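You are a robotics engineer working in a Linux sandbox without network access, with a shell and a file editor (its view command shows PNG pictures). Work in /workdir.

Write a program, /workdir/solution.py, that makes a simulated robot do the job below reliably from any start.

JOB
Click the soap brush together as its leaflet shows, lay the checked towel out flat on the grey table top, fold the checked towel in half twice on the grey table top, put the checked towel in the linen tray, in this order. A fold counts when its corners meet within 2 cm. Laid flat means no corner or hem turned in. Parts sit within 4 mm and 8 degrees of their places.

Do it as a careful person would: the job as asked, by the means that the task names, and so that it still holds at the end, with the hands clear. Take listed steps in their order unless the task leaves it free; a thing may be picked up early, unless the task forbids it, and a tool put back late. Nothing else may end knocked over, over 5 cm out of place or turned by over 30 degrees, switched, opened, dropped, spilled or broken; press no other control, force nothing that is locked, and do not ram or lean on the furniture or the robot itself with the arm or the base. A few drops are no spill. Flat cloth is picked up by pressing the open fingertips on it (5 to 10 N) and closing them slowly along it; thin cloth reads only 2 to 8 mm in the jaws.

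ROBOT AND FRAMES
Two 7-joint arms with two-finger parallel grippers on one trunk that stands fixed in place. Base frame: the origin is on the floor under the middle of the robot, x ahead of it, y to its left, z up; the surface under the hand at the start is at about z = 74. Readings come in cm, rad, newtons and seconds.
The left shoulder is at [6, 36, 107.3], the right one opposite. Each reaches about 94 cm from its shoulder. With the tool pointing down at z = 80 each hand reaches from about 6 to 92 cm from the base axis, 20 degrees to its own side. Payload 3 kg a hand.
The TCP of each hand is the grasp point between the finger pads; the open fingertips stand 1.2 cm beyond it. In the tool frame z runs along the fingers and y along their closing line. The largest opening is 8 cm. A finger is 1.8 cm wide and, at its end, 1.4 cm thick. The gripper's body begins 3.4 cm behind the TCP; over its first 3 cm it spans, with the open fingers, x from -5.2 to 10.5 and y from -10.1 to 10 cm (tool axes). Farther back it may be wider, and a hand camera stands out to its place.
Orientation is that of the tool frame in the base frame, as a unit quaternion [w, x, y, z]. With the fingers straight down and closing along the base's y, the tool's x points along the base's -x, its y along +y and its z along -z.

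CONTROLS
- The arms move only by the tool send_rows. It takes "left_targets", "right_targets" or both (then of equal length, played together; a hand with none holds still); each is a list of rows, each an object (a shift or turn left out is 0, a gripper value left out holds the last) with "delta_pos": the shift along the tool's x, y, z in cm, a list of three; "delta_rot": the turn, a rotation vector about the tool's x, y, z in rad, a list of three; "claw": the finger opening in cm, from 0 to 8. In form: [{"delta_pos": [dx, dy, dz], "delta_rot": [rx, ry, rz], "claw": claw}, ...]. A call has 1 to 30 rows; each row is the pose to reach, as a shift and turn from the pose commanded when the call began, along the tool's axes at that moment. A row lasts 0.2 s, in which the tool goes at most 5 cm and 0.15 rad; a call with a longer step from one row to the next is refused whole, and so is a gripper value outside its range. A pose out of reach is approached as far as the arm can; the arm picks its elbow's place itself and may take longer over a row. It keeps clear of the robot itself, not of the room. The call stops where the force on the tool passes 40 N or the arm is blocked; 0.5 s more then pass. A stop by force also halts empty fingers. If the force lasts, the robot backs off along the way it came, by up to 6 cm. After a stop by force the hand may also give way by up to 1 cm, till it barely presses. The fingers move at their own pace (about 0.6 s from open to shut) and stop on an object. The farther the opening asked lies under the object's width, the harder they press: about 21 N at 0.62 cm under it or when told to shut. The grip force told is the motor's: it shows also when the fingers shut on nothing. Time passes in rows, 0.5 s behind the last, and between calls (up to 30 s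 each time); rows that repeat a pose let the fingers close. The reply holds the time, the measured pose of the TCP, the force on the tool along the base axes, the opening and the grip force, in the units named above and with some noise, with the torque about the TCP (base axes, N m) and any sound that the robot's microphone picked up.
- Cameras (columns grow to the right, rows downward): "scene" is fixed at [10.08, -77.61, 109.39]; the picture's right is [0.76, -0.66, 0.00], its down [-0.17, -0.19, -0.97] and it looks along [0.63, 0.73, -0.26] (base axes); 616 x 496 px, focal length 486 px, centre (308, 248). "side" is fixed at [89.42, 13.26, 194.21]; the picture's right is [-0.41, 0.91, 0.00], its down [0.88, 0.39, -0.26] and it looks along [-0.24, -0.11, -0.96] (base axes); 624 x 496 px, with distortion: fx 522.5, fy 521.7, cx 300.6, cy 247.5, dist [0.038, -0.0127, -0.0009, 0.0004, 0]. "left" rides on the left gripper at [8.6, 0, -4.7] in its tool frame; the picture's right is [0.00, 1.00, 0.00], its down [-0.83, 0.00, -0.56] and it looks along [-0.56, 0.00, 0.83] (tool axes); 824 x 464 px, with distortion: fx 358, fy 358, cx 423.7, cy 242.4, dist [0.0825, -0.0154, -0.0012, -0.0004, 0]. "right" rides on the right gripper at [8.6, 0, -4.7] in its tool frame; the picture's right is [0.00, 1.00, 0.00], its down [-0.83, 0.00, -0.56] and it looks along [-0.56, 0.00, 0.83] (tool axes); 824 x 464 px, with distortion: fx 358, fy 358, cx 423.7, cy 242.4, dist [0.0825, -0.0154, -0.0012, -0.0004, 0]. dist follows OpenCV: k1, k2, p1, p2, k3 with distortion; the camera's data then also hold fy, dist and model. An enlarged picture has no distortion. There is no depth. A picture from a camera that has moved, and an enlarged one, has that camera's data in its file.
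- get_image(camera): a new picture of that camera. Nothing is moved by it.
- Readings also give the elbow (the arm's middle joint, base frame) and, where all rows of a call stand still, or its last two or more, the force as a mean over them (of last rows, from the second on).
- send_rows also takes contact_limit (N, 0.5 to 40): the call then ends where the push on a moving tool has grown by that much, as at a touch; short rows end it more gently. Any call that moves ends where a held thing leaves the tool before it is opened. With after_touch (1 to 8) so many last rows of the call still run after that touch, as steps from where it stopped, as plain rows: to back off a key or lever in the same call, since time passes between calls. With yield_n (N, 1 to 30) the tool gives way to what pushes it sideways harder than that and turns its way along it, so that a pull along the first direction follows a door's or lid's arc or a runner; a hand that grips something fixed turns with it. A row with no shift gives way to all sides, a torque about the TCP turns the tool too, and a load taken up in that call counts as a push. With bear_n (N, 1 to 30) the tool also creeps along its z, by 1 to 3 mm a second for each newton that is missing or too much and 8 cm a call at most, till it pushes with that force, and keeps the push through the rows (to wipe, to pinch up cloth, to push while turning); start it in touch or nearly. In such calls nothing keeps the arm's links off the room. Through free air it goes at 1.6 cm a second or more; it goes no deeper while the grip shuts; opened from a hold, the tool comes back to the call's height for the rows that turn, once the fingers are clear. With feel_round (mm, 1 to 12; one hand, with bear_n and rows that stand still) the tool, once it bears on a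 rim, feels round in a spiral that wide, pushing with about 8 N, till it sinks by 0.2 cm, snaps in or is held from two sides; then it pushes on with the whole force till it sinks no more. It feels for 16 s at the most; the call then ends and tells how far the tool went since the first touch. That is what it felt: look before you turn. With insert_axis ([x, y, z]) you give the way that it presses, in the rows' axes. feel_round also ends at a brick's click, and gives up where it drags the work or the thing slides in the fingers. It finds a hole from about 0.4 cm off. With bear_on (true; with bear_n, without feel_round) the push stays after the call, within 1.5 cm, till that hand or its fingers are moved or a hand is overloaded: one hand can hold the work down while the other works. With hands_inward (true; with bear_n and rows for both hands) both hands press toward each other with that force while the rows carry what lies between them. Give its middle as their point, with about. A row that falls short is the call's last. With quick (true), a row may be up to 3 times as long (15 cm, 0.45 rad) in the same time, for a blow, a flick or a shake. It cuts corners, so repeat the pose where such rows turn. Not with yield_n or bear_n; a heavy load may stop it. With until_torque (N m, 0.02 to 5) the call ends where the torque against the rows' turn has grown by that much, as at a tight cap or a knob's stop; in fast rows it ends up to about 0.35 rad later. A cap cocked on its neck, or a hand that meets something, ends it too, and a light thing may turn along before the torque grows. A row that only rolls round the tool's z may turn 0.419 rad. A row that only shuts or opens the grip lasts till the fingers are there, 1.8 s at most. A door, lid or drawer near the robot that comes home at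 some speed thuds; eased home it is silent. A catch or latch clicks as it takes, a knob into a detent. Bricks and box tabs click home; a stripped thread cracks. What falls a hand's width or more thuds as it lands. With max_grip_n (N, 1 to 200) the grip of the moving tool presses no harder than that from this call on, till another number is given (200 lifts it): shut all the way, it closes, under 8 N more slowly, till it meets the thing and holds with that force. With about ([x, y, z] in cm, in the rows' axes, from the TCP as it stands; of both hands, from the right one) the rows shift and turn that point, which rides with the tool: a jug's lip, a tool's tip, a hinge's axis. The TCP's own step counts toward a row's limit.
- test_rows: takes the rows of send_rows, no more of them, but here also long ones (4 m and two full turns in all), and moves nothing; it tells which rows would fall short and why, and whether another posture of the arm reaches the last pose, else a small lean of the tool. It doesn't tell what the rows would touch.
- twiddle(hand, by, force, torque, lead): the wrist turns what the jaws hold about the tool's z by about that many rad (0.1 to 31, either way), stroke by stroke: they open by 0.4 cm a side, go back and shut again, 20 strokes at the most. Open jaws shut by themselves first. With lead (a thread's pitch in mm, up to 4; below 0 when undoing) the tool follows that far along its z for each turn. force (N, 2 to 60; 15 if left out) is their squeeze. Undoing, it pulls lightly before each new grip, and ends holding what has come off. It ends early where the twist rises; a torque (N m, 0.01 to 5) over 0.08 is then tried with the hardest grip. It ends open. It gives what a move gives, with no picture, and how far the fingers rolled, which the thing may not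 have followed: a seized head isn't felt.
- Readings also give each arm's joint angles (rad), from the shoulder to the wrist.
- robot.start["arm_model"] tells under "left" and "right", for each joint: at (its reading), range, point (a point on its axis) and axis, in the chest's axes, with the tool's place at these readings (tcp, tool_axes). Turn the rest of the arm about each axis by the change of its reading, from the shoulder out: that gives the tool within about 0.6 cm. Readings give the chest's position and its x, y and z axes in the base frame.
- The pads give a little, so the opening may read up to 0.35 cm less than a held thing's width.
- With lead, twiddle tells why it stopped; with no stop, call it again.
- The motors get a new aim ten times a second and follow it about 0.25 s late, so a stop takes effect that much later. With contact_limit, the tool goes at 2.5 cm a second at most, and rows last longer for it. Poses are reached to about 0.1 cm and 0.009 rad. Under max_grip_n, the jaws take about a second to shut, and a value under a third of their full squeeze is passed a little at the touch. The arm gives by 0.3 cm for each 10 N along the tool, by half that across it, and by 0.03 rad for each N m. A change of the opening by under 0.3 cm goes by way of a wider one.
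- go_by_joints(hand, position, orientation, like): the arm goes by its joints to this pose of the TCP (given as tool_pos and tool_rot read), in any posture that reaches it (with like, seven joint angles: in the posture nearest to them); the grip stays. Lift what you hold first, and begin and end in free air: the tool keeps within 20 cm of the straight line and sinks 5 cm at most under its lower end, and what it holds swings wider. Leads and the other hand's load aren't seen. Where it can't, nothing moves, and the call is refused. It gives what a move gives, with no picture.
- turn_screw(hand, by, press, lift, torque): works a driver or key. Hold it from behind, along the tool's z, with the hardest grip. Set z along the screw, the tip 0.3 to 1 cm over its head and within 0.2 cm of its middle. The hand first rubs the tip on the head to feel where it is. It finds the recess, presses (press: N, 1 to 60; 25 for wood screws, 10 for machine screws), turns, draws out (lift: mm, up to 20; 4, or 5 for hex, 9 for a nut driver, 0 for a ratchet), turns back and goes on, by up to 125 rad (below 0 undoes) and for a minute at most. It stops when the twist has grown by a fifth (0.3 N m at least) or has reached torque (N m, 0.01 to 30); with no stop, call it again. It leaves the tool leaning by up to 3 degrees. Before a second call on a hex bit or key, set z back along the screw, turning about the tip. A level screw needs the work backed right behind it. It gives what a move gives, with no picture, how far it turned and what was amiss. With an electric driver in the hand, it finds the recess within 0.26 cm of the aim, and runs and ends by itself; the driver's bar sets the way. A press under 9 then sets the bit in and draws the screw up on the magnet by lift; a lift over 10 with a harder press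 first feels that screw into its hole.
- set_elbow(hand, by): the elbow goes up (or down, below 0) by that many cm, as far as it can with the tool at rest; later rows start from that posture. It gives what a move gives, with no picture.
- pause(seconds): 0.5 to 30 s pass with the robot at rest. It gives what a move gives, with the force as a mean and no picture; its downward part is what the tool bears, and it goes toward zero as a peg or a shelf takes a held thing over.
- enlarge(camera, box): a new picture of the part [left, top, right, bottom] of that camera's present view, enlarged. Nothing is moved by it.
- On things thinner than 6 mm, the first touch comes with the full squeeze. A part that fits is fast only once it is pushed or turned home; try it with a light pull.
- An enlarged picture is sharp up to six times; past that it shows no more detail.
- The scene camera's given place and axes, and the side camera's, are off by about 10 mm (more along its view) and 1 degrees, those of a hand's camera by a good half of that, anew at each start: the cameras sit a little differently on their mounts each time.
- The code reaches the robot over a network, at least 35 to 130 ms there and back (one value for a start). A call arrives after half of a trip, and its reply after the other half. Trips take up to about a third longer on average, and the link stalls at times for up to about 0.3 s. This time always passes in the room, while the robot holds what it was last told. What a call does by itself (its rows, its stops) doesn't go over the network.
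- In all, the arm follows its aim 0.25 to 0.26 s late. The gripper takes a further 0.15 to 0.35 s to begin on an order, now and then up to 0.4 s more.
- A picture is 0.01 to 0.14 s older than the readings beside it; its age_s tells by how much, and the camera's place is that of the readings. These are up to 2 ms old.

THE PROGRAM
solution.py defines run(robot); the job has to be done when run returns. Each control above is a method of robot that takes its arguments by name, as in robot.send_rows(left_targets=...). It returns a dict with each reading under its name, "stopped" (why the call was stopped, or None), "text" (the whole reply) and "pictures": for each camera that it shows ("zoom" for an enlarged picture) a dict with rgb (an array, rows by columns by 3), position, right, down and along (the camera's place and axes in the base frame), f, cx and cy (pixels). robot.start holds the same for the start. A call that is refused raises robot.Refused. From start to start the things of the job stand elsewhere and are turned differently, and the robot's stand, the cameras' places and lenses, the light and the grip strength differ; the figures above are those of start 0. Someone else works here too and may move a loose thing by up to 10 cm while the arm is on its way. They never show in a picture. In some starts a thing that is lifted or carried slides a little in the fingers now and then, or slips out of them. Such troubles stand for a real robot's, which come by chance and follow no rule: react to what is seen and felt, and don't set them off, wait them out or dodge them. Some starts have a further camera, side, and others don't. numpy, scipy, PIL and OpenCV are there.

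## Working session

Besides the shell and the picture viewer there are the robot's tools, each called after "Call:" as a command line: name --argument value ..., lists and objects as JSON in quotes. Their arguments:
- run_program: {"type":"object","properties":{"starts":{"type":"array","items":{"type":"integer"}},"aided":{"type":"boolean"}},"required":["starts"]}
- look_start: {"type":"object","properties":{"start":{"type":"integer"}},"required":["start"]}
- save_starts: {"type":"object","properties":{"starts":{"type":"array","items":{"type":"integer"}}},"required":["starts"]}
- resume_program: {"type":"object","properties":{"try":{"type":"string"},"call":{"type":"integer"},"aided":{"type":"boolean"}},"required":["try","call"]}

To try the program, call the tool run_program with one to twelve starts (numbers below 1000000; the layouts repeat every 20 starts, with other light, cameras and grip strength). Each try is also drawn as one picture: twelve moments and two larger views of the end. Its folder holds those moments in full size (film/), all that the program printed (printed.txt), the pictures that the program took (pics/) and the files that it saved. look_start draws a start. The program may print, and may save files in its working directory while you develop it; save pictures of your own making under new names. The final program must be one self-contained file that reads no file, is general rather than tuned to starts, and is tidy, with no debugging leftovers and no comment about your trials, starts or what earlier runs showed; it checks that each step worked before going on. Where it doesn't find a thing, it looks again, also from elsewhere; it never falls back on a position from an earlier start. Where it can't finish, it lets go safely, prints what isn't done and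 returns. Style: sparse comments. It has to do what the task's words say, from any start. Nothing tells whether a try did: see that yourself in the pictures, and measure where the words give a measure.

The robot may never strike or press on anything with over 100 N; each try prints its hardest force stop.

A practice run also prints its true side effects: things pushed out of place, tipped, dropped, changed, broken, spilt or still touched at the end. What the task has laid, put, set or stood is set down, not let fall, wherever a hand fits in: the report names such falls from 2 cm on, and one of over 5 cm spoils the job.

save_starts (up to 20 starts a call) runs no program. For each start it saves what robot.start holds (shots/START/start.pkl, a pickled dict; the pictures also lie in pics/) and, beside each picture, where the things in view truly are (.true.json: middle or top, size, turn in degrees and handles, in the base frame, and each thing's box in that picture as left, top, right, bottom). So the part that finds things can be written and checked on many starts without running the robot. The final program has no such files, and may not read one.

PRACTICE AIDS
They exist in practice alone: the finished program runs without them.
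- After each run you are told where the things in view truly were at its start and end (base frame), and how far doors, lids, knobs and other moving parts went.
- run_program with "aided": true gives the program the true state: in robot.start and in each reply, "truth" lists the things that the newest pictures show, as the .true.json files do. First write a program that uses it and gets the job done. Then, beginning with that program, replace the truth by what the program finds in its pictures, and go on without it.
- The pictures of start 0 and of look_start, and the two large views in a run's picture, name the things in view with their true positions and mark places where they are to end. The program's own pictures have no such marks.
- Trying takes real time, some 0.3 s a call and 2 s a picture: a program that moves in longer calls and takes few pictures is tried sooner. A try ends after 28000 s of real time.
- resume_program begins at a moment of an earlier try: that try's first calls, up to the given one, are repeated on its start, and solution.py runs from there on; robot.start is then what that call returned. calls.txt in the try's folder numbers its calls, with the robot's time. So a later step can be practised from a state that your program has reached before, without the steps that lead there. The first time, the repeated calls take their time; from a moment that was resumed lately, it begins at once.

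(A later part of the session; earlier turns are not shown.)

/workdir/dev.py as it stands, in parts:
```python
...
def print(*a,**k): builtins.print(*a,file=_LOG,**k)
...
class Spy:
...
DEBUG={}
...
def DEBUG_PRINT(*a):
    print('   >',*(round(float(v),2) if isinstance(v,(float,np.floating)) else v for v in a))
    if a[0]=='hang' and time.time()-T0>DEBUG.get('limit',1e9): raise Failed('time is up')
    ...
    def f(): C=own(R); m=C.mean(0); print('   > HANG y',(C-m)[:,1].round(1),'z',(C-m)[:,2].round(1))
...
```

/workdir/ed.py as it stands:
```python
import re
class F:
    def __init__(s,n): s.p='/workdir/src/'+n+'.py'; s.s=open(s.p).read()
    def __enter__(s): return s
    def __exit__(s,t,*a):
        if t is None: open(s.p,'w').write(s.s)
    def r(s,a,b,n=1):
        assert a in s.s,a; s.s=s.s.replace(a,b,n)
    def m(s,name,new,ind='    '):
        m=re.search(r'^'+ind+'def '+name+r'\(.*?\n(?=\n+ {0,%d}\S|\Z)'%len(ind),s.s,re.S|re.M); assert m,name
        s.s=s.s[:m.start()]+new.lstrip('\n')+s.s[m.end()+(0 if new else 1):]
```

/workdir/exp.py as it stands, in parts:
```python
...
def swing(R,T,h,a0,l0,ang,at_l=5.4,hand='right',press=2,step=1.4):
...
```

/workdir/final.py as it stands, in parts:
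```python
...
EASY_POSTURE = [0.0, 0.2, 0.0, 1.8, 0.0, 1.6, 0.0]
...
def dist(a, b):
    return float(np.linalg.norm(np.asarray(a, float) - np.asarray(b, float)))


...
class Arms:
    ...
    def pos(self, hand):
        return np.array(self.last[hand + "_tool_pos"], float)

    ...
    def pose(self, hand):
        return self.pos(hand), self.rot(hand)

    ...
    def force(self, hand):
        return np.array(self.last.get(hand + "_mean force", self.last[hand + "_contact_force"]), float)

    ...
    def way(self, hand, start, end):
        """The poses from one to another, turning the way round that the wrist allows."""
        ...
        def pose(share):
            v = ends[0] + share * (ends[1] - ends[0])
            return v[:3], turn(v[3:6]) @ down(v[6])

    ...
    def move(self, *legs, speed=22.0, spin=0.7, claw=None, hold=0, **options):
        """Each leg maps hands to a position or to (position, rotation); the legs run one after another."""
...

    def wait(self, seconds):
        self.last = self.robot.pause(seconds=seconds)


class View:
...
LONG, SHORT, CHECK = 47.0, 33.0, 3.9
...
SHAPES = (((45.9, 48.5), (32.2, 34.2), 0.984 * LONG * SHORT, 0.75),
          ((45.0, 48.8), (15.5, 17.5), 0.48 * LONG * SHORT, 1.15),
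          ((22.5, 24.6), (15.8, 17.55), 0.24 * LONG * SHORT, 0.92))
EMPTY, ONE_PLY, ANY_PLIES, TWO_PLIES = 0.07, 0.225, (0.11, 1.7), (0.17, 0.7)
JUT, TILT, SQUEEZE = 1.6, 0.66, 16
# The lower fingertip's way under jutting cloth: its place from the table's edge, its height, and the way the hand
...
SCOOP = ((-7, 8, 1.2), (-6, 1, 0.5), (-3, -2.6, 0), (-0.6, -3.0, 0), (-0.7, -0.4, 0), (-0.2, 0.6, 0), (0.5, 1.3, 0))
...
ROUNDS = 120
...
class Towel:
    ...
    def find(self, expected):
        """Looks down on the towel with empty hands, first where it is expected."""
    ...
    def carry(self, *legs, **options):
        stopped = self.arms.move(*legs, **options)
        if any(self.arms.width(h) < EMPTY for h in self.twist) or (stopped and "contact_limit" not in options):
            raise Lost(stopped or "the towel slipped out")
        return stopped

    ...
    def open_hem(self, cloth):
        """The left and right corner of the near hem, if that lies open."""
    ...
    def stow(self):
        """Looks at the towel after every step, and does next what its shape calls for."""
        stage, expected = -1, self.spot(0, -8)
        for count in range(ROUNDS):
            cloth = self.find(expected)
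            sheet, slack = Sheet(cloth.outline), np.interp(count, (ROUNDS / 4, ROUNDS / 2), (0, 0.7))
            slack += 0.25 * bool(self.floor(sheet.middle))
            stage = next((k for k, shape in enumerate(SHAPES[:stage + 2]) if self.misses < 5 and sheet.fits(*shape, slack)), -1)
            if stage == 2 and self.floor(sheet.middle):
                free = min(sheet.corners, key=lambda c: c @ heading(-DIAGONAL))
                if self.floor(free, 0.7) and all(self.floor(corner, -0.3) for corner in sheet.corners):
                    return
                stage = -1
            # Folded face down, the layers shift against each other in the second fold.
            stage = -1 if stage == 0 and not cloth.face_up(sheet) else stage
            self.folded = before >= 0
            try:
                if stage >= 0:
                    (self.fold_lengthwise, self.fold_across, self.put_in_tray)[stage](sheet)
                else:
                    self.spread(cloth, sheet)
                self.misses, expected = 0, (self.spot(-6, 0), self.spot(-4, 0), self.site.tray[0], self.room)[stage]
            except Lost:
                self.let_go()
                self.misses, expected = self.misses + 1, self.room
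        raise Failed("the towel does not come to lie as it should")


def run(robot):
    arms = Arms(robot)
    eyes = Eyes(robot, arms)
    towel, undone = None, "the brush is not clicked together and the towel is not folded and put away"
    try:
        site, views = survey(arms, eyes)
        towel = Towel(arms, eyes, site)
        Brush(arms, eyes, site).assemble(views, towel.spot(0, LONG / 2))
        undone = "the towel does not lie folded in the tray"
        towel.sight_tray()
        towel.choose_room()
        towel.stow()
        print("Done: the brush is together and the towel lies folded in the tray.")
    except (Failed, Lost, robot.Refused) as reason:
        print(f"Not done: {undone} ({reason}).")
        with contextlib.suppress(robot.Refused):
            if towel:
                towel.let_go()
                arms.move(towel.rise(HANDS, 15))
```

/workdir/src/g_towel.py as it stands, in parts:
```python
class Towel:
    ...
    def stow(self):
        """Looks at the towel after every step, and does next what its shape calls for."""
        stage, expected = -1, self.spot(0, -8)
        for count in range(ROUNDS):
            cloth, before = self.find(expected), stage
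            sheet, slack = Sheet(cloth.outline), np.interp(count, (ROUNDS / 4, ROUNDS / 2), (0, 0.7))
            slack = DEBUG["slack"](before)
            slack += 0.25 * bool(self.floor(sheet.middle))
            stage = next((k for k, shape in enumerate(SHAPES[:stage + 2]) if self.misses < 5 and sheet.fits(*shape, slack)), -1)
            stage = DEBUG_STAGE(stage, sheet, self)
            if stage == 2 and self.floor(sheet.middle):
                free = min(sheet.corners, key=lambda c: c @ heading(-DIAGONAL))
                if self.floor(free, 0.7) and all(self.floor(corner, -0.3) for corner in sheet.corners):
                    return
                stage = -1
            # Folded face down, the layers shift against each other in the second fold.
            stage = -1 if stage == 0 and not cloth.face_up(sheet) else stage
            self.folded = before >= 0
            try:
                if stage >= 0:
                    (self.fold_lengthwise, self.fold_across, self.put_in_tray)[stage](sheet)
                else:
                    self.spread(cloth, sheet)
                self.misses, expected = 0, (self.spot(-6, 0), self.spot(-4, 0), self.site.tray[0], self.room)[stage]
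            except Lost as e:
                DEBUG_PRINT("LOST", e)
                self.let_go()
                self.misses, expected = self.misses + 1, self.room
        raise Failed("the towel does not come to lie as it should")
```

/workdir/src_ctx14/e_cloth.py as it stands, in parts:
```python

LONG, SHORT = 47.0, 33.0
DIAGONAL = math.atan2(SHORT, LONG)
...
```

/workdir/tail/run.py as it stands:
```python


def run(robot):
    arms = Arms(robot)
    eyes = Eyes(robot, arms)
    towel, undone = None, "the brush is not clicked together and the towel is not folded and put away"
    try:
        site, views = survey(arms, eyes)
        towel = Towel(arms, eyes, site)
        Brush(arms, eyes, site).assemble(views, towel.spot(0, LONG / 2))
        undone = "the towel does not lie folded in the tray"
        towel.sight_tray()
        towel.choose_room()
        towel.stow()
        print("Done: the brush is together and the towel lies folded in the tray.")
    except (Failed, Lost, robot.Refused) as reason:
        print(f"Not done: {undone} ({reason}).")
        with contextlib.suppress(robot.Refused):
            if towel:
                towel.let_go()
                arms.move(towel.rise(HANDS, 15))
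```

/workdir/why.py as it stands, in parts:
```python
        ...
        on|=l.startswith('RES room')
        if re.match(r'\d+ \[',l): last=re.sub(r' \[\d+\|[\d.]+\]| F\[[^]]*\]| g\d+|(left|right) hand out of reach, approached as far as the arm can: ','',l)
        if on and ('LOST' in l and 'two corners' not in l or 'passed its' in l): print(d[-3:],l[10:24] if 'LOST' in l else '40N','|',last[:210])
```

```bash
cd /workdir && grep -h "STAGE -1" runs/17[2-4]_*/log.txt | grep -E "a(1\.0|0\.9[6-9]|0\.5[0-3])" | cut -c1-150; grep -B1 "LOST the hand fell" runs/174_*/log.txt | grep -v "LOST\|^--" | sed -E 's/runs.174_start//;s/out of reach, approached as far as the arm can//' | cut -c1-300; grep -h "take_jutting" runs/174_*/log.txt | grep "w[78]\." | sed -E 's/^[0-9]+ \[[^]]*\] take_jutting<take_//; s/ w[0-9.]+ g-?[0-9]+ F\[[^]]*\]//; s/stops so far[^[]*N//; s/(left|right) hand out of.*row [0-9]+: (.{12}).* \[/\2 [/' | awk 'NR%2{printf "%s  >> ",$0;next}{print $3,$4,$5,$6,$7,$8}' | sort | awk 'NR%3==0' | cut -c1-150
```

```text
STAGE -1 @236 mid[-0.  1.] L[47.2 47.3] W[33.6 33.3] r0.6 b0.8 a1.019 open 0.99 dg -0.9/0.1
STAGE -1 @243 mid[-1.  1.] L[46.9 47.3] W[33.5 33.5] r0.8 b1.1 a1.019 open 1.0 dg -0.7/0.3
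STAGE -1 @249 mid[-1.  1.] L[47.  47.3] W[33.6 33.5] r0.8 b1.1 a1.020 open 1.0 dg -0.7/0.3
STAGE -1 @223 mid[-1.  1.] L[47.3 47.1] W[32.9 33.4] r1.1 b0.9 a1.009 open 0.99 dg 0.5/-0.3
STAGE -1 @252 mid[1. 1.] L[47.1 46.5] W[32.6 32.6] r1.3 b1.9 a0.988 open 0.97 dg -0.5/4.0
STAGE -1 @223 mid[0. 1.] L[46.9 44.9] W[33.4 33. ] r1.4 b0.6 a0.973 open 0.95 dg 0.8/1.3
STAGE -1 @275 mid[2. 3.] L[47.2 45. ] W[31.8 33.2] r1.2 b0.6 a0.964 open 0.94 dg 0.8/1.1
STAGE -1 @227 mid[ 0. -4.] L[47.6 47.3] W[33.3 33.7] r1.3 b1.7 a1.015 open 0.99 dg -0.8/3.7
STAGE -1 @234 mid[ 2. -3.] L[47.3 47.2] W[33.5 33.9] r1.2 b1.7 a1.017 open 0.99 dg -0.8/3.8
STAGE -1 @091 mid[-1. -0.] L[47.2 47. ] W[31.  33.3] r1.7 b0.5 a0.978 open 0.95 dg 0.0/1.4
STAGE -1 @114 mid[-0. -0.] L[47.5 46. ] W[34.3 33.5] r1.8 b0.4 a1.024 open 0.96 dg 0.3/-0.0
STAGE -1 @121 mid[-0. -0.] L[47.4 46.5] W[33.9 33.4] r2.1 b0.4 a1.033 open 0.97 dg 0.6/0.1
STAGE -1 @128 mid[ 0. -1.] L[47.4 45.5] W[34.1 33.5] r1.8 b1.6 a1.012 open 0.96 dg 1.6/0.2
STAGE -1 @101 mid[ 0. -1.] L[47.3 47. ] W[33.4 33.6] r1.8 b0.4 a1.014 open 0.99 dg -0.4/-0.6
STAGE -1 @084 mid[-9. -0.] L[47.6 47.3] W[16.8 16.9] r0.8 b1.2 a0.512 open 0.51 PAIRS L01 [ 0.  -0.4] [-0.3  0. ]
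140/log.txt-51 [291|109.6] touch<drag l:[53.9,-2.1,87.5] w2.47 g0 F[0,0,1] left hand : row 8 (row 8: the arm would meet the other arm; shor [0.5,0.5,0.2,2.0,-0.1,0.7,0.4]
150/log.txt-151 [863|365.4] lift_apart<lay l:[31.6,17.1,86.6] w0.21 g15 F[0,0,0] r:[32.9,-19.0,88.6] w0.19 g15 F[-1,1,0] left hand : row 3 (row 3: joint 5, 6 at its end (1 is at the sho [1.9,0.5,-1.2,2.4,-2.9,-0.6,2.0] [1.0,-0.3,-0.4,2.9,-0.7,0.7,-0.5]
153/log.txt-117 [657|269.2] take_jutting<take_flat r:[39.1,-26.2,75.9] w8.01 g0 F[-1,-1,0] right hand : row 3 (row 3: joint 6 at its end (1 is at the shoul stops so far: 1, the hardest at 40 N [1.6,0.9,-0.8,2.9,0.1,-0.6,-0.6]
157/log.txt-114 [642|261.0] take_jutting<take_flat r:[44.8,-25.6,75.4] w7.99 g0 F[0,-1,0] right hand : row 4 (row 4: joint 6 at its end (1 is at the shoul stops so far: 1, the hardest at 40 N [1.4,0.9,-0.8,2.8,0.0,-0.6,-0.6]
171/log.txt-124 [736|262.6] touch<drag l:[60.5,4.6,90.6] w5.23 g0 F[1,0,0] left hand : row 7 (row 7: the arm would meet the other arm; shor [0.4,0.5,0.1,1.8,-0.0,0.9,0.3]
flat l:[27.6,16.7,78.0] [2.0,0.4,-1.0,2.9,-1.4,0.4,0.9]  >> [1.5,0.2,-0.7,2.8,-2.4,0.4,1.6]     
flat l:[27.8,7.1,78.0] [0.6,0.3,0.5,2.6,-1.4,0.8,0.8]  >> [0.5,0.3,0.3,2.7,-2.0,0.6,1.2]     
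flat l:[32.4,17.2,77.9] [0.7,0.2,0.1,2.8,-1.7,0.7,0.8]  >> [0.5,0.2,0.0,2.7,-2.4,0.5,1.3]     
flat l:[37.2,8.0,78.2]  [1.3,0.4,-0.4,2.5,-1.3,0.5,0.6]  >> [1.2,0.4,-0.5,2.4,-2.2,0.3,1.3]     
flat l:[37.4,2.6,78.1] [1.0,0.4,-0.0,2.4,-1.3,0.7,0.5]  >> [0.9,0.4,-0.2,2.4,-1.9,0.4,1.0]     
flat l:[37.5,15.0,78.0]  [0.4,0.3,0.3,2.7,-1.7,0.7,0.7]  >> [0.3,0.3,0.2,2.6,-2.3,0.5,1.2]     
flat l:[42.3,30.7,78.0] [0.8,0.3,-0.6,2.7,-2.3,0.4,1.0]  >> [-0.6,0.4,0.6,2.5,-2.8,0.4,1.1]     
flat l:[42.5,16.3,77.9] [0.5,0.3,0.1,2.6,-1.7,0.6,0.7]  >> [0.3,0.4,0.1,2.4,-2.4,0.4,1.1]     
flat l:[42.5,23.6,77.9] [1.3,0.5,-0.8,2.6,-2.0,0.3,1.0]  >> [0.5,0.4,-0.2,2.5,-2.8,0.3,1.5]     
flat l:[42.6,7.9,78.2] [0.7,0.4,0.0,2.4,-1.5,0.6,0.5]  >> [0.6,0.4,-0.0,2.3,-2.1,0.4,1.0]     
flat r:[27.5,-13.8,77.9] [0.8,0.2,0.2,2.8,-1.5,0.7,0.9]  >> [0.6,0.2,0.1,2.8,-2.2,0.5,1.3]     
flat r:[27.7,-17.5,77.9] [1.1,0.2,-0.2,2.9,-1.6,0.6,0.9]  >> [1.0,0.2,-0.3,2.8,-2.4,0.5,1.5]     
flat r:[32.4,-10.0,78.0]  [0.8,0.3,0.1,2.6,-1.5,0.7,0.7]  >> [0.7,0.3,-0.0,2.6,-2.2,0.5,1.2]     
flat r:[32.5,-24.6,77.9]  [0.7,0.2,-0.1,2.9,-2.0,0.6,1.0]  >> [0.5,0.2,-0.1,2.8,-2.7,0.5,1.5]     
flat r:[32.6,-5.6,78.0] [0.9,0.3,0.1,2.5,-1.3,0.7,0.7]  >> [0.8,0.3,-0.0,2.5,-2.0,0.5,1.1]     
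flat r:[37.2,-26.1,77.9]  [1.7,0.8,-0.8,3.0,0.3,-0.5,-0.8]  >> joint 4, 6 a [1.7,0.8,-0.8,3.0,0.1,-0.6,-0.6] 
flat r:[37.3,4.0,77.9]  [1.2,0.5,-0.1,2.2,-1.1,0.7,0.4]  >> [1.2,0.5,-0.4,2.2,-1.6,0.3,0.9]     
flat r:[37.4,-15.8,78.0]  [2.0,0.7,-1.2,2.7,-1.2,-0.0,0.6]  >> [0.5,0.3,-0.0,2.6,-2.4,0.4,1.3]     
flat r:[37.4,3.1,78.0] [1.0,0.5,-0.0,2.3,-1.1,0.7,0.5]  >> [1.0,0.5,-0.2,2.2,-1.7,0.4,0.9]     
flat r:[42.2,-12.2,78.0] [0.9,0.4,-0.2,2.5,-1.6,0.5,0.6]  >> [0.8,0.4,-0.2,2.4,-2.3,0.3,1.2]     
flat r:[42.3,0.8,77.9] [0.7,0.5,0.2,2.2,-1.3,0.8,0.5]  >> [0.6,0.5,0.1,2.2,-1.8,0.5,0.8]     
flat r:[42.4,-25.0,77.8]  [0.6,0.3,-0.2,2.7,-2.0,0.5,0.8]  >> [0.4,0.3,-0.1,2.5,-2.8,0.3,1.5]     
flat r:[42.6,-11.4,77.9]  [0.8,0.4,-0.1,2.5,-1.5,0.6,0.6]  >> [0.6,0.4,-0.1,2.4,-2.2,0.3,1.1]     
middle l:[27.6,-4.7,78.0] [0.6,0.6,0.6,2.3,-1.3,1.0,0.7]  >> [0.5,0.5,0.5,2.4,-1.7,0.8,1.0]     
middle l:[37.4,6.3,78.1]  [0.4,0.4,0.5,2.5,-1.5,0.8,0.6]  >> [0.3,0.4,0.4,2.4,-2.0,0.6,1.0]     
```

```bash
cd /workdir && cat > e1.py <<'E'
from ed import F
with F('g_towel') as f:
    f.r('''        if self.arms.move(*({hand: pose(*point)} for point in SCOOP[2:]), speed=6):
            DEBUG_PRINT("rescoop")
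            self.carry(*({hand: pose(*point)} for point in (SCOOP[1], SCOOP[0], (-7, 8, 2.0), SCOOP[0], (-6, 1, 0.7))))
            self.carry(*({hand: pose(ahead, height, 0.3 * (height < 0))} for ahead, height, _ in SCOOP[2:]), speed=6)
''','''        if self.arms.joints(hand)[4] > SCOOP_POSTURE[4] / 2:
            DEBUG_PRINT("rescoop")
            self.carry({hand: pose(*SCOOP[0])}, {hand: pose(-5, 16, 1.0)})
            self.arms.swing(hand, *pose(-5, 16, 1.0), SCOOP_POSTURE)
            self.carry(*({hand: pose(*point)} for point in SCOOP[:2]))
        self.carry(*({hand: pose(*point)} for point in SCOOP[2:]), speed=6)
''')
    f.r('''        # The left fingers lie nearly along the fold while it is drawn, so that no layer forms a pleat.
        path = (-7, 9, TILT), (7, 8.5, 1.1), (22, 8.5, 1.1), (24.5, 1.5, 0.4)
''','''        path = (-7, 7, TILT), (7, 6, TILT), (19, 4, TILT), (25.3, 1.8, 0.5)
''')
    f.r('side * self.room[1] + 25)','side * self.room[1] + 30 - 5 * side)')
    f.r('''        share, corners = sheet.area / (LONG * SHORT), self.turns < 5 and not self.misses and self.open_hem(cloth)
''','''        share = sheet.area / (LONG * SHORT)
        corners = share > 0.6 and self.turns < 5 and self.misses < 2 and self.open_hem(cloth)
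''')
    f.r('''        for count in range(ROUNDS):
''','''        while (spent := self.arms.last["time"] / PATIENCE) < 1:
''')
    f.r('np.interp(count, (ROUNDS / 4, ROUNDS / 2), (0, 0.7))','np.interp(spent, (0.65, 0.95), (0, 0.5))')
    f.r('''            except Lost as e:
                DEBUG_PRINT("LOST", e)
''','''            except Lost as reason:
                DEBUG_PRINT("LOST", reason)
                print(f"Taking the towel up anew: {reason}.")
''')
with F('e_cloth') as f:
    f.r('ROUNDS = 120','PATIENCE = 1800')
    f.r('SHARP = SHAPES','SCOOP_POSTURE = [0.6, 0.3, 0.0, 2.6, -1.5, 0.7, 0.7]\nSHARP = SHAPES')
    f.r('0.48 * LONG * SHORT, 1.15','0.48 * LONG * SHORT, 1.25')
with F('a_base') as f:
    f.m('unwind','''    def swing(self, hand, position, rotation, posture):
        """Goes to a pose by the joints, where the robot finds a way."""
        with contextlib.suppress(self.robot.Refused):
            self.last = self.robot.go_by_joints(hand=hand, position=position.tolist(), like=posture,
                                                orientation=np.roll(Rotation.from_matrix(rotation).as_quat(), 1).tolist())

    def unwind(self, hand, position, rotation):
        """Takes an easy posture at a pose, if the arm fell short of it or is wound up at the shoulder."""
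        joints = self.joints(hand)
        if abs(joints[0]) > 1.3 or abs(joints[2]) > 0.7 or dist(self.pos(hand), position) > 3:
            self.swing(hand, position, rotation, EASY_POSTURE)
''')
    f.r('    def width(self, hand):','''    def joints(self, hand):
        return self.last[hand + "_joint angles"]

    def width(self, hand):''')
E
python3 e1.py; cat build.py; python3 build.py; python3 -m pyflakes final.py; grep -n "DEBUG" final.py; sed -n '1,/def leaned/p' final.py
```

```text
import glob,re,sys
s=''.join(open(f).read() for f in sorted(glob.glob('/workdir/src/*.py')))+open('/workdir/tail/run.py').read()
for a,b in (('DEBUG["jut"]()','JUT'),(' + DEBUG["off"]()',' - 1.4'),('DEBUG["depth"]','1.9'),(' as e:',':'),
            ('cloth, before = self.find(expected), stage','cloth = self.find(expected)')):
    s=s.replace(a,b)
s='\n'.join(l for l in s.split('\n') if 'DEBUG' not in l)
s='"""Clicks the soap brush together, then lays the checked towel out, folds it twice and puts it in the tray."""\n'+s
compile(s,'final','exec')
open('/workdir/final.py','w').write(s); print(len(s.split('\n')),'lines; longest',max(map(len,s.split('\n'))))
1663 lines; longest 139
"""Clicks the soap brush together, then lays the checked towel out, folds it twice and puts it in the tray."""
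import contextlib
import functools
import itertools
import math

import cv2
import numpy as np
from scipy import interpolate, ndimage, optimize
from scipy.spatial.transform import Rotation

HANDS = ("left", "right")
OTHER = {"left": "right", "right": "left"}
SIDE = {"left": 1.0, "right": -1.0}
DOWN = np.diag([-1.0, 1.0, -1.0])
UP = np.array([0.0, 0.0, 1.0])
TABLE = 74.0
TIP = 1.2
ARM_LENGTH, ARM_FOLDED, WRIST_OFFSET, WRIST_BACK = 71.9, 21.4, 8.8, 20.7
WRIST_PLAY = 2.7
EASY_POSTURE = [0.0, 0.2, 0.0, 1.8, 0.0, 1.6, 0.0]
CAMERA, CAMERA_AXIS = np.array([8.6, 0.0, -4.7]), np.array([-0.563, 0.0, 0.826])


class Failed(Exception):
    """A step could not be done."""


class Lost(Exception):
    """A thing is not where it was seen, or not held as planned; the step can be tried again."""


class Missed(Lost):
    """The fingers shut on nothing."""


def unit(v):
    v = np.asarray(v, float)
    return v / np.maximum(np.linalg.norm(v, axis=-1, keepdims=True), 1e-9)


def dist(a, b):
    return float(np.linalg.norm(np.asarray(a, float) - np.asarray(b, float)))


def at(xy, z):
    return np.array([xy[0], xy[1], z], float)


def heading(angle):
    return np.array([math.cos(angle), math.sin(angle)])


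def bearing(v):
    return math.atan2(v[1], v[0])


def left_of(v):
    return np.array([-v[1], v[0]])


def frame(angle):
    """Columns: the direction at this bearing and the one to its left."""
    return np.column_stack([heading(angle), left_of(heading(angle))])


def lattice(xs, ys, zs):
    return np.array(list(itertools.product(xs, ys, zs)), float)


def circle(radius, z, count=48):
    return np.array([at(radius * heading(a), z) for a in np.arange(count) * 2 * math.pi / count])


def resampled(path, run, steps):
    return np.column_stack([np.interp(steps, run, c) for c in path.T])


def lengths_along(path):
    return np.concatenate([[0], np.cumsum(np.linalg.norm(np.diff(path, axis=0), axis=1))])


def wrap(angle, period=2 * math.pi):
    return (angle + period / 2) % period - period / 2


def turn(vector):
    return Rotation.from_rotvec(np.asarray(vector, float)).as_matrix()


def rotvec(matrix):
    return Rotation.from_matrix(matrix).as_rotvec()


def down(yaw=0.0, pitch=0.0):
    """Fingers down, turned by yaw; a positive pitch swings the tips ahead."""
    return turn([0, 0, yaw]) @ turn([0, -pitch, 0]) @ DOWN


class Arms:
    """Moves both hands to poses given in the base frame."""

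    def __init__(self, robot):
        self.robot = robot
        self.last = robot.start
        self.heard = ""
        chest = np.array(robot.start["chest position"], float)
        self.shoulder = {h: chest + robot.start["arm_model"][h]["point"][0] for h in HANDS}

    def pos(self, hand):
        return np.array(self.last[hand + "_tool_pos"], float)

    def rot(self, hand):
        w, x, y, z = self.last[hand + "_tool_rot"]
        return Rotation.from_quat([x, y, z, w]).as_matrix()

    def pose(self, hand):
        return self.pos(hand), self.rot(hand)

    def joints(self, hand):
        return self.last[hand + "_joint angles"]

    def width(self, hand):
        return float(self.last[hand + "_gripper_width"])

    def squeeze(self, hand):
        return float(self.last[hand + "_grip_force"])

    def force(self, hand):
        return np.array(self.last.get(hand + "_mean force", self.last[hand + "_contact_force"]), float)

    def extent(self, hand, position, rotation):
        """The distance from the shoulder to the wrist at this pose."""
        arm = np.asarray(position, float) - WRIST_BACK * rotation[:, 2] - self.shoulder[hand]
        along = arm @ rotation[:, 2]
        return math.hypot(along, math.sqrt(max(arm @ arm - along ** 2, 0)) - WRIST_OFFSET)

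    def slack(self, hand, position, rotation):
        """How far the arm is from being stretched or folded at this pose."""
        extent = self.extent(hand, position, rotation)
        return min(ARM_LENGTH - extent, extent - ARM_FOLDED)
    def leaned(self, hand, position, rotation, spare=2.0):
python3.13: No module named pyflakes
```

```bash
cd /workdir && sed -n '/^def survey/,/^LONG, SHORT/p' final.py | head -60; sed -n '/^class Brush/,/^class Towel/p' final.py; cat > unused.py <<'E'
import ast,collections
s=open('final.py').read(); t=ast.parse(s)
load=collections.Counter([n.id for n in ast.walk(t) if isinstance(n,ast.Name) and isinstance(n.ctx,ast.Load)]+[n.attr for n in ast.walk(t) if isinstance(n,ast.Attribute) and isinstance(n.ctx,ast.Load)])
for n in ast.walk(t):
    if isinstance(n,(ast.FunctionDef,ast.ClassDef)) and not load[n.name] and n.name not in('__init__','run'): print('def',n.name)
    if isinstance(n,ast.Name) and isinstance(n.ctx,ast.Store) and not load[n.id] and n.id!='_': print('name',n.id,n.lineno)
    if isinstance(n,ast.Attribute) and isinstance(n.ctx,ast.Store) and not load[n.attr]: print('attr',n.attr,n.lineno)
    if isinstance(n,ast.alias) and not load[n.asname or n.name]: print('import',n.name)
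    if isinstance(n,ast.FunctionDef):
        L={m.id for m in ast.walk(n) if isinstance(m,ast.Name) and isinstance(m.ctx,ast.Load)}
        for a in [a.arg for a in n.args.args]+[m.id for m in ast.walk(n) if isinstance(m,ast.Name) and isinstance(m.ctx,ast.Store)]:
            if a not in L and a not in('self','_'): print('local',n.name,a)
import builtins
defined={n.id for n in ast.walk(t) if isinstance(n,ast.Name) and isinstance(n.ctx,ast.Store)}|{n.name for n in ast.walk(t) if isinstance(n,(ast.FunctionDef,ast.ClassDef,ast.ExceptHandler))}|{n.asname or n.name for n in ast.walk(t) if isinstance(n,ast.alias)}|{n.arg for n in ast.walk(t) if isinstance(n,ast.arg)}|set(dir(builtins))
print('undefined',{n.id for n in ast.walk(t) if isinstance(n,ast.Name)}-defined)
E
python3 unused.py
```

```text
def survey(arms, eyes):
    """Looks over the table with both hands, aligns their cameras and finds what is to stay in place."""
    views = [eyes.look(h) for h in HANDS]
    arms.move({h: at(arms.pos(h), TABLE + 34) for h in HANDS})
    for x, y, distance, yaw, pitch, roll in ((78, 12, 60, 0.3, 0.3, 0), (68, 0, 50, 0.9, 0, 0.15),
                                             (64, 0, 50, -0.3, -0.45, 0.55), (58, 18, 50, -0.6, -0.8, 0.15),
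                                             (52, 26, 56, 0, -0.55, 0), (70, 22, 62, 0, -0.35, 0)):
        poses = {}
        for hand in HANDS:
            rotation = turn([-SIDE[hand] * roll, 0, 0]) @ down(-SIDE[hand] * yaw, pitch)
            poses[hand] = (at((x, SIDE[hand] * y), TABLE) - rotation @ (CAMERA + distance * CAMERA_AXIS), rotation)
        arms.move(poses, hold=1)
        views += [eyes.look(h) for h in HANDS]
    eyes.mounts, points = fit_mounts(views, HANDS * (len(views) // 2))
    tray = find_tray(views[-4:]) or find_tray(views)
    leaflet = find_leaflet(views, points)
    if not tray or not leaflet:
        raise Failed("the tray or the leaflet shows in none of the views")
    return Site(*find_table(views, tray[0]), tray, leaflet), views[-6::2]


LONG, SHORT, CHECK = 47.0, 33.0, 3.9
class Brush:
    """Clicks the brush together in its dish, with the left hand."""

    HAND = "left"
    YAWS = np.arange(-1.6, 1.61, 0.2)

    def __init__(self, arms, eyes, site):
        self.arms, self.eyes, self.site = arms, eyes, site
        self.stack = [DISH]
        self.yaw = self.pitch = 0.0

    def top(self):
        return max(part.seat + part.height for part in self.stack)

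    def note(self, part, place):
        self.site.posts[part] = (place[:2], part.radius, self.top() if part is DISH else part.height)

    def take_stock(self, views):
        """Notes where the dish, the loose parts and the heap of cloth lie."""
        site = self.site
        site.posts = {}
        for part in (DISH, CHAMBER, TOP, SEAL, HEAD):
            views = [site.screen(view) for view in views]
            if part is HEAD:
                cloth = Cloth(Plan(views[-1], (site.front + 22, site.left - 50), (22, 30), TABLE + 1, 0.15))
                places = cloth.plan.xy[::16, ::16][closed(cloth.stripes & cloth.mask, 18)[::16, ::16]]
                site.posts.update({("cloth", k): (place, 1.8, 3.0) for k, place in enumerate(places)})
            place = None if part in self.stack[1:] else find_part(views, part, site)
            if place is not None:
                self.note(part, place)

    def place_of(self, part):
        """Where the part lies; if that isn't known, looks over the table from several sides."""
        for shift in (0, -14, 8):
            if part in self.site.posts:
                break
            views = []
            self.arms.go(self.HAND, self.arms.leaned(self.HAND, self.arms.pos(self.HAND) + [-4, 0, 12], down()), claw=8)
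            for left, yaw in ((-16, 0.5), (-34, -0.5)):
                middle = at((self.site.front + 20, self.site.left + left + shift), TABLE)
                self.arms.go(self.HAND, self.eyes.pose_for(self.HAND, middle, 46, yaw + shift / 30), hold=1)
                views.append(self.eyes.look(self.HAND))
            self.take_stock(views)
        if part not in self.site.posts:
            raise Failed(f"the {part.name} does not stand on the table")
        return self.site.posts[part][0]

    def pose(self, place, height, yaw=None):
        """The pose with the fingertips at this height over the table."""
        rotation = down(self.yaw if yaw is None else yaw, self.pitch)
        return at(place, TABLE + height + 0.6 * abs(math.sin(self.pitch))) - TIP * rotation[:, 2], rotation

    def go(self, *stops, **options):
        return self.arms.go(self.HAND, *(self.pose(*stop) for stop in stops), **options)

    def tips(self):
        position, rotation = self.arms.pose(self.HAND)
        return position + TIP * rotation[:, 2] - (TABLE + 0.6 * abs(math.sin(self.pitch))) * UP

    def choose(self, *grips):
        """Sets the least pitch that reaches every grip (place, height, opening, yaws, things meant); gives their yaws."""
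        for self.pitch in np.arange(0, 0.7, 0.04):
            options = [[(min(self.site.room_for(*self.pose(place, height, yaw), opening, meant), 1.5) - 0.3 * abs(yaw), yaw)
                        for yaw in yaws if self.arms.slack(self.HAND, *self.pose(place, height, yaw)) > 1.2
                        and abs(self.arms.wrist(self.HAND, place, yaw)) < WRIST_PLAY]
                       for place, height, opening, yaws, meant in grips]
            if all(options):
                return [max(o)[1] for o in options]
        raise Failed("a part of the brush is out of reach")

    def hover(self, place, height, yaw, **options):
        """Goes over everything else to a place."""
        arms, now = self.arms, self.tips()
        line = np.linspace(at(now, TABLE), at(place, TABLE), 12)
        passed = [top for middle, radius, top in self.site.posts.values()
                  if np.linalg.norm(line[:, :2] - middle, axis=1).min() < radius + 7]
        over = max(height, max(passed, default=0) + 2.0)
        up = arms.leaned(self.HAND, arms.pos(self.HAND) + max(0, over - now[2]) * UP, arms.rot(self.HAND), 0.5)
        self.yaw = yaw
        return arms.go(self.HAND, up, self.pose(place, over), self.pose(place, height), hold=1, **options)

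    def look(self, place, height):
        return self.eyes.look(self.HAND, at(place, TABLE) + lattice((-6, 6), (-6, 6), (0, height)))

    def sight(self, view, part, place, lift):
        """The exact place of a part that was expected here."""
        foot, score = part.fit(view, at(place, TABLE + lift))
        if score < 0.55:
            self.site.posts.pop(DISH if part in self.stack else part, None)
            raise Lost(f"the {part.name} is not where it was")
        return foot[:2]

    def sight_stack(self, view):
        part = [p for p in self.stack if p is not SEAL][-1]
        place = self.sight(view, part, self.site.posts[DISH][0], part.seat)
        self.note(DISH, place)
        return place

    def holds(self, part):
        return abs(self.arms.width(self.HAND) - part.width) < 0.4

    def fetch(self, part):
        """Grips a loose part; returns where the fingertips did, and the yaw for putting it on."""
        self.place_of(DISH)
        place = self.place_of(part)
        yaw, put_yaw = self.choose((place, max(part.grip, 0), part.loose, self.YAWS, (part, "rest")),
                                   (self.place_of(DISH), part.seat + part.grip, part.loose, self.YAWS, (DISH, part)))
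        self.hover(place, part.height + 5, yaw, claw=part.loose)
        view = self.look(place, part.height)
        rest = find_rest(view, place) if part is SEAL else None
        self.site.rest = rest or self.site.rest
        lift = REST_HEIGHT if rest else 0.0
        place = self.sight(view, part, place, lift)
        self.note(part, place)
        self.go((place, lift + part.height + 0.8))
        self.go((place, lift + part.grip), contact_limit=3)
        height = self.tips()[2]
        foot, score = part.fit(self.look(place, part.height), at(place, TABLE + lift))
        if score > 0.4 and dist(foot[:2], place) < 0.7 and height < lift + max(part.grip, 0) + 0.4:
            self.arms.grip([self.HAND], part.tight)
            if self.holds(part):
                return (self.tips()[:2], height, yaw), put_yaw
        raise Lost(f"the {part.name} was missed")

    def put_on(self, part, home, yaw):
        """Carries the held part over the stack and lowers it till it sits."""
        arms = self.arms
        offset = (self.site.posts.pop(part)[0] - home[0]) @ heading(self.yaw)
        place = self.site.posts[DISH][0]
        self.hover(place, max(self.top() + 5, part.grip + 6.2), yaw, speed=15)
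        if not self.holds(part):
            raise Lost(f"the {part.name} slipped out")
        view = self.look(place, self.top())
        view.hide(part.points * [1.1, 1.1, 1] + at(self.tips(), TABLE + self.tips()[2] - part.grip - 0.5))
        aim = self.sight_stack(view) - offset * heading(yaw)
        self.go((aim, self.top() + max(part.grip, 0) + 1.8), speed=10)
        arms.heard = ""
        self.go((aim, part.seat + part.grip - 0.5), speed=2, contact_limit=3)
        if not self.holds(part):
            raise Lost(f"the {part.name} slipped out")
        if part.clicks and "snap" not in arms.heard:
            arms.grip([self.HAND], *[None] * 5, bear_n=11, feel_round=4)
            if "snap" not in arms.heard:
                raise Lost(f"the {part.name} did not click")

    def put_back(self, part, home):
        place, height, yaw = home
        self.hover(place, max(self.top() + 2, 6.2) + part.grip, yaw, speed=15)
        self.go((place, height + 2))
        self.go((place, height - 0.3), contact_limit=3)
        self.note(part, place)

    def seat_seal(self):
        """Presses the seal down round the boss; where it hangs on the boss's edge, wipes it off with one finger."""
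        boss = HEAD.seat + HEAD.height
        pressed = False
        self.go((self.tips(), self.tips()[2] + 2), speed=6)
        for swing in (0, 0.6, -1.2, -0.6, 1.2) * 2:
            place = self.place_of(DISH)
            yaw, = self.choose((place, SEAL.seat, 4.0, (swing, swing / 2), (DISH,)))
            self.hover(place, boss + 5, yaw, claw=8)
            view = self.look(place, boss)
            place = self.sight_stack(view)
            ring = circle(2.17, SEAL.seat + 0.3)
            ring = ring[ring @ unit((view.eye - at(place, 0)) * [1, 1, 0]) > -0.3]
            crown, collar = (view.sample(p + at(place, TABLE))[0][:, 0] for p in (circle(1.45, boss), ring))
            hangs, shows = crown.min() < crown.max() - 0.6, np.mean(collar < crown.max() - 0.9)
            if not hangs and (shows == 0 or (shows == 1 and pressed)):
                return shows == 1
            if hangs:
                middle = place + 4.7 * left_of(heading(yaw))
                self.go((middle, boss + 1.2), speed=10, hold=1)
                self.go((middle, boss + 0.15), contact_limit=3)
                height = self.tips()[2]
                self.go(*((middle + min(1.0, a / 3) * heading(a), height) for a in np.arange(1, 10, 0.6)),
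                        (middle, height), (middle, boss + 1.5), speed=4)
            self.go((place, boss + 1.5), speed=10, claw=3.95, hold=3)
            self.go((place, SEAL.seat - 0.3), speed=2, contact_limit=4)
            pressed = self.tips()[2] < SEAL.seat + SEAL.height + 0.3
            self.go((place, boss + 1.5), speed=10)
        raise Failed("the seal does not go down round the head's boss")

    def mount(self, part):
        for _ in range(8):
            home = None
            try:
                home, yaw = self.fetch(part)
                self.put_on(part, home, yaw)
            except Lost:
                if home and self.holds(part):
                    self.put_back(part, home)
            self.arms.grip([self.HAND], part.loose)
            if home and self.sits(part):
                self.stack.append(part)
                self.site.posts.pop(part, None)
                self.note(DISH, self.site.posts[DISH][0])
                return
        raise Failed(f"the {part.name} could not be put on")

    def sits(self, part):
        """Whether the part shows in its place on the stack."""
        top = max(self.top(), part.seat + part.height)
        for _ in range(3):
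            with contextlib.suppress(Lost):
                if part is SEAL:
                    return self.seat_seal()
                place = self.place_of(DISH)
                yaw, = self.choose((place, top, 8.0, self.YAWS, (DISH,)))
                self.hover(place, top + 5, yaw, claw=8)
                view = self.look(place, top)
                foot, score = part.fit(view, at(place, TABLE + part.seat))
                self.note(DISH, foot if score > 0.55 else self.sight_stack(view))
                return score > 0.55
        return False

    def take_hold(self, part, *later):
        """Grips a part of the finished brush and presses it home; returns where the fingertips then are."""
        place, height, opening = self.place_of(DISH), max(part.seat + part.grip, self.top() - 3.7), 2 * part.radius + 2.2
        yaw = self.choose(*((p, height, opening, self.YAWS, (DISH,)) for p in (place, *later)))[0]
        self.hover(place, self.top() + 4, yaw, claw=opening)
        place = self.sight_stack(self.look(place, self.top()))
        self.go((place, self.top() + 0.8))
        if not self.go((place, height), contact_limit=3):
            self.arms.grip([self.HAND], 0)
        if not self.holds(part):
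            raise Lost("the brush was missed")
        tips = self.tips()
        self.go((tips, tips[2] - 0.25), speed=1, hold=1)
        return tips

    def let_go(self):
        self.arms.grip([self.HAND], 8)
        self.go((self.tips(), self.top() + 4))

    def way_aside(self, edge):
        """Two straight slides that take the dish well to the left of the given place."""
        site, start = self.site, at(self.place_of(DISH), TABLE)
        places = lattice(site.front + np.arange(5, 33, 1.5), site.left - np.arange(4.5, 44, 1.5), (TABLE,))
        least = min(DISH.radius + 0.8, site.gaps(start, (DISH,)) - 0.1)

        def open_to(end):
            return site.gaps(np.linspace(end, places, 16), (DISH,)).min(0) > least

        first = np.linalg.norm(places - start, axis=1)
        merit = np.minimum(places[:, 1] - edge[1], 17) - 0.1 * np.abs(places[:, 0] - edge[0]) - 0.05 * first
        reached = open_to(start)
        for goal in places[np.argsort(-merit)]:
            second = np.linalg.norm(places - goal, axis=1)
            usable = site.gaps(goal, (DISH,)) > DISH.radius + 1 and reached & open_to(goal) & (second > 2.5)
            if np.any(usable):
                return places[usable][np.argmin((first + second)[usable]), :2], goal[:2]
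        raise Failed("the brush can't be slid out of the towel's way")

    def slide_aside(self, edge):
        """Draws the dish along by the brush and sets the brush back in its middle."""
        via, goal = self.way_aside(edge)
        planned = self.site.posts[DISH][0]
        tips = self.take_hold(CHAMBER, via, goal)
        if dist(tips[:2], planned) > 1.5:
            raise Lost("the brush has been moved")
        middle = goal - DISH_PLAY * unit(goal - via)
        self.go(*((place, tips[2] + 0.55) for place in (tips, via, goal)), speed=7, hold=2)
        self.go((middle, tips[2] + 0.3), (middle, tips[2]), speed=1, hold=1)
        self.note(DISH, middle)
        if not self.holds(CHAMBER):
            raise Lost("the brush slipped out")

    def holds_together(self):
        """Lifts the brush a little by its top and looks whether the head comes along."""
        tips = self.take_hold(TOP)
        before, low = self.eyes.look(self.HAND), self.tips()
        self.go((tips, tips[2] + 1.1), speed=3, hold=1)
        after, lift = self.eyes.look(self.HAND), self.tips() - low
        self.go((tips, tips[2]), speed=2, hold=1)
        side = np.vstack([circle(2.6, z) for z in np.arange(2.4, 4.3, 0.1)])
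        side = side[side @ unit((before.eye - tips) * [1, 1, 0]) > 2] + at(tips, TABLE)
        rose, stayed = (np.abs(after.sample(side + shift)[0] - before.sample(side)[0]).mean() for shift in (lift, 0))
        return rose < stayed

    def assemble(self, views, edge):
        """Puts the brush together and leaves it to the left of the given place."""
        self.take_stock(views)
        self.arms.go("right", (np.array([38, -46, TABLE + 36]), down()))
        for part in PARTS[1:]:
            self.mount(part)
        for _ in range(5):
            fast = False
            with contextlib.suppress(Lost):
                self.slide_aside(edge)
                self.let_go()
                fast = self.holds_together()
            self.let_go()
            if fast and self.sits(TOP):
                self.site.posts = {DISH: self.site.posts[DISH]}
                return
        raise Failed("the brush does not hold together")


class Towel:
def force
def wait
name CHECK 679
undefined set()
```

```bash
cd /workdir && cat > e1.py <<'E'
from ed import F
with F('g_towel') as f:
    f.r('cloth, before = self.find(expected), stage','cloth, self.folded = self.find(expected), stage >= 0')
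    f.r('''            slack = DEBUG["slack"](before)\n''','')
    f.r('''            self.folded = before >= 0\n''','')
    f.r('DEBUG["jut"]()','JUT'); f.r(' + DEBUG["off"]()',' - OFF_MIDDLE'); f.r('DEBUG["depth"]','CORNER_GRIP')
with F('e_cloth') as f:
    f.r('LONG, SHORT, CHECK = 47.0, 33.0, 3.9','LONG, SHORT = 47.0, 33.0')
    f.r('JUT, TILT, SQUEEZE = 1.6, 0.66, 16','JUT, OFF_MIDDLE, CORNER_GRIP, TILT, SQUEEZE = 1.6, 1.4, 1.9, 0.66, 16')
    f.r('PATIENCE = 1800','PATIENCE = 1800  # seconds')
with F('a_base') as f:
    f.r('''    def force(self, hand):
        return np.array(self.last.get(hand + "_mean force", self.last[hand + "_contact_force"]), float)

''','')
    f.r('''
    def wait(self, seconds):
        self.last = self.robot.pause(seconds=seconds)
''','')
s=open('build.py').read(); a=s.index('for a,b in'); b=s.index("s='\\n'.join"); open('build.py','w').write(s[:a]+s[b:])
s=open('tail/run.py').read(); open('tail/run.py','w').write(s.replace('(Failed, Lost, robot.Refused)','(Failed, Lost, robot.Refused, ValueError, IndexError)'))
E
python3 e1.py; python3 build.py; python3 unused.py; cp final.py solution.py; cp final.py final_v1.py; sed -n '/    def stow/,$p' solution.py
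```

```text
1656 lines; longest 139
undefined set()
    def stow(self):
        """Looks at the towel after every step, and does next what its shape calls for."""
        stage, expected = -1, self.spot(0, -8)
        while (spent := self.arms.last["time"] / PATIENCE) < 1:
            cloth, self.folded = self.find(expected), stage >= 0
            sheet, slack = Sheet(cloth.outline), np.interp(spent, (0.65, 0.95), (0, 0.5))
            slack += 0.25 * bool(self.floor(sheet.middle))
            stage = next((k for k, shape in enumerate(SHAPES[:stage + 2]) if self.misses < 5 and sheet.fits(*shape, slack)), -1)
            if stage == 2 and self.floor(sheet.middle):
                free = min(sheet.corners, key=lambda c: c @ heading(-DIAGONAL))
                if self.floor(free, 0.7) and all(self.floor(corner, -0.3) for corner in sheet.corners):
                    return
                stage = -1
            # Folded face down, the layers shift against each other in the second fold.
            stage = -1 if stage == 0 and not cloth.face_up(sheet) else stage
            try:
                if stage >= 0:
                    (self.fold_lengthwise, self.fold_across, self.put_in_tray)[stage](sheet)
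                else:
                    self.spread(cloth, sheet)
                self.misses, expected = 0, (self.spot(-6, 0), self.spot(-4, 0), self.site.tray[0], self.room)[stage]
            except Lost as reason:
                print(f"Taking the towel up anew: {reason}.")
                self.let_go()
                self.misses, expected = self.misses + 1, self.room
        raise Failed("the towel does not come to lie as it should")


def run(robot):
    arms = Arms(robot)
    eyes = Eyes(robot, arms)
    towel, undone = None, "the brush is not clicked together and the towel is not folded and put away"
    try:
        site, views = survey(arms, eyes)
        towel = Towel(arms, eyes, site)
        Brush(arms, eyes, site).assemble(views, towel.spot(0, LONG / 2))
        undone = "the towel does not lie folded in the tray"
        towel.sight_tray()
        towel.choose_room()
        towel.stow()
        print("Done: the brush is together and the towel lies folded in the tray.")
    except (Failed, Lost, robot.Refused, ValueError, IndexError) as reason:
        print(f"Not done: {undone} ({reason}).")
        with contextlib.suppress(robot.Refused):
            if towel:
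                towel.let_go()
                arms.move(towel.rise(HANDS, 15))
```

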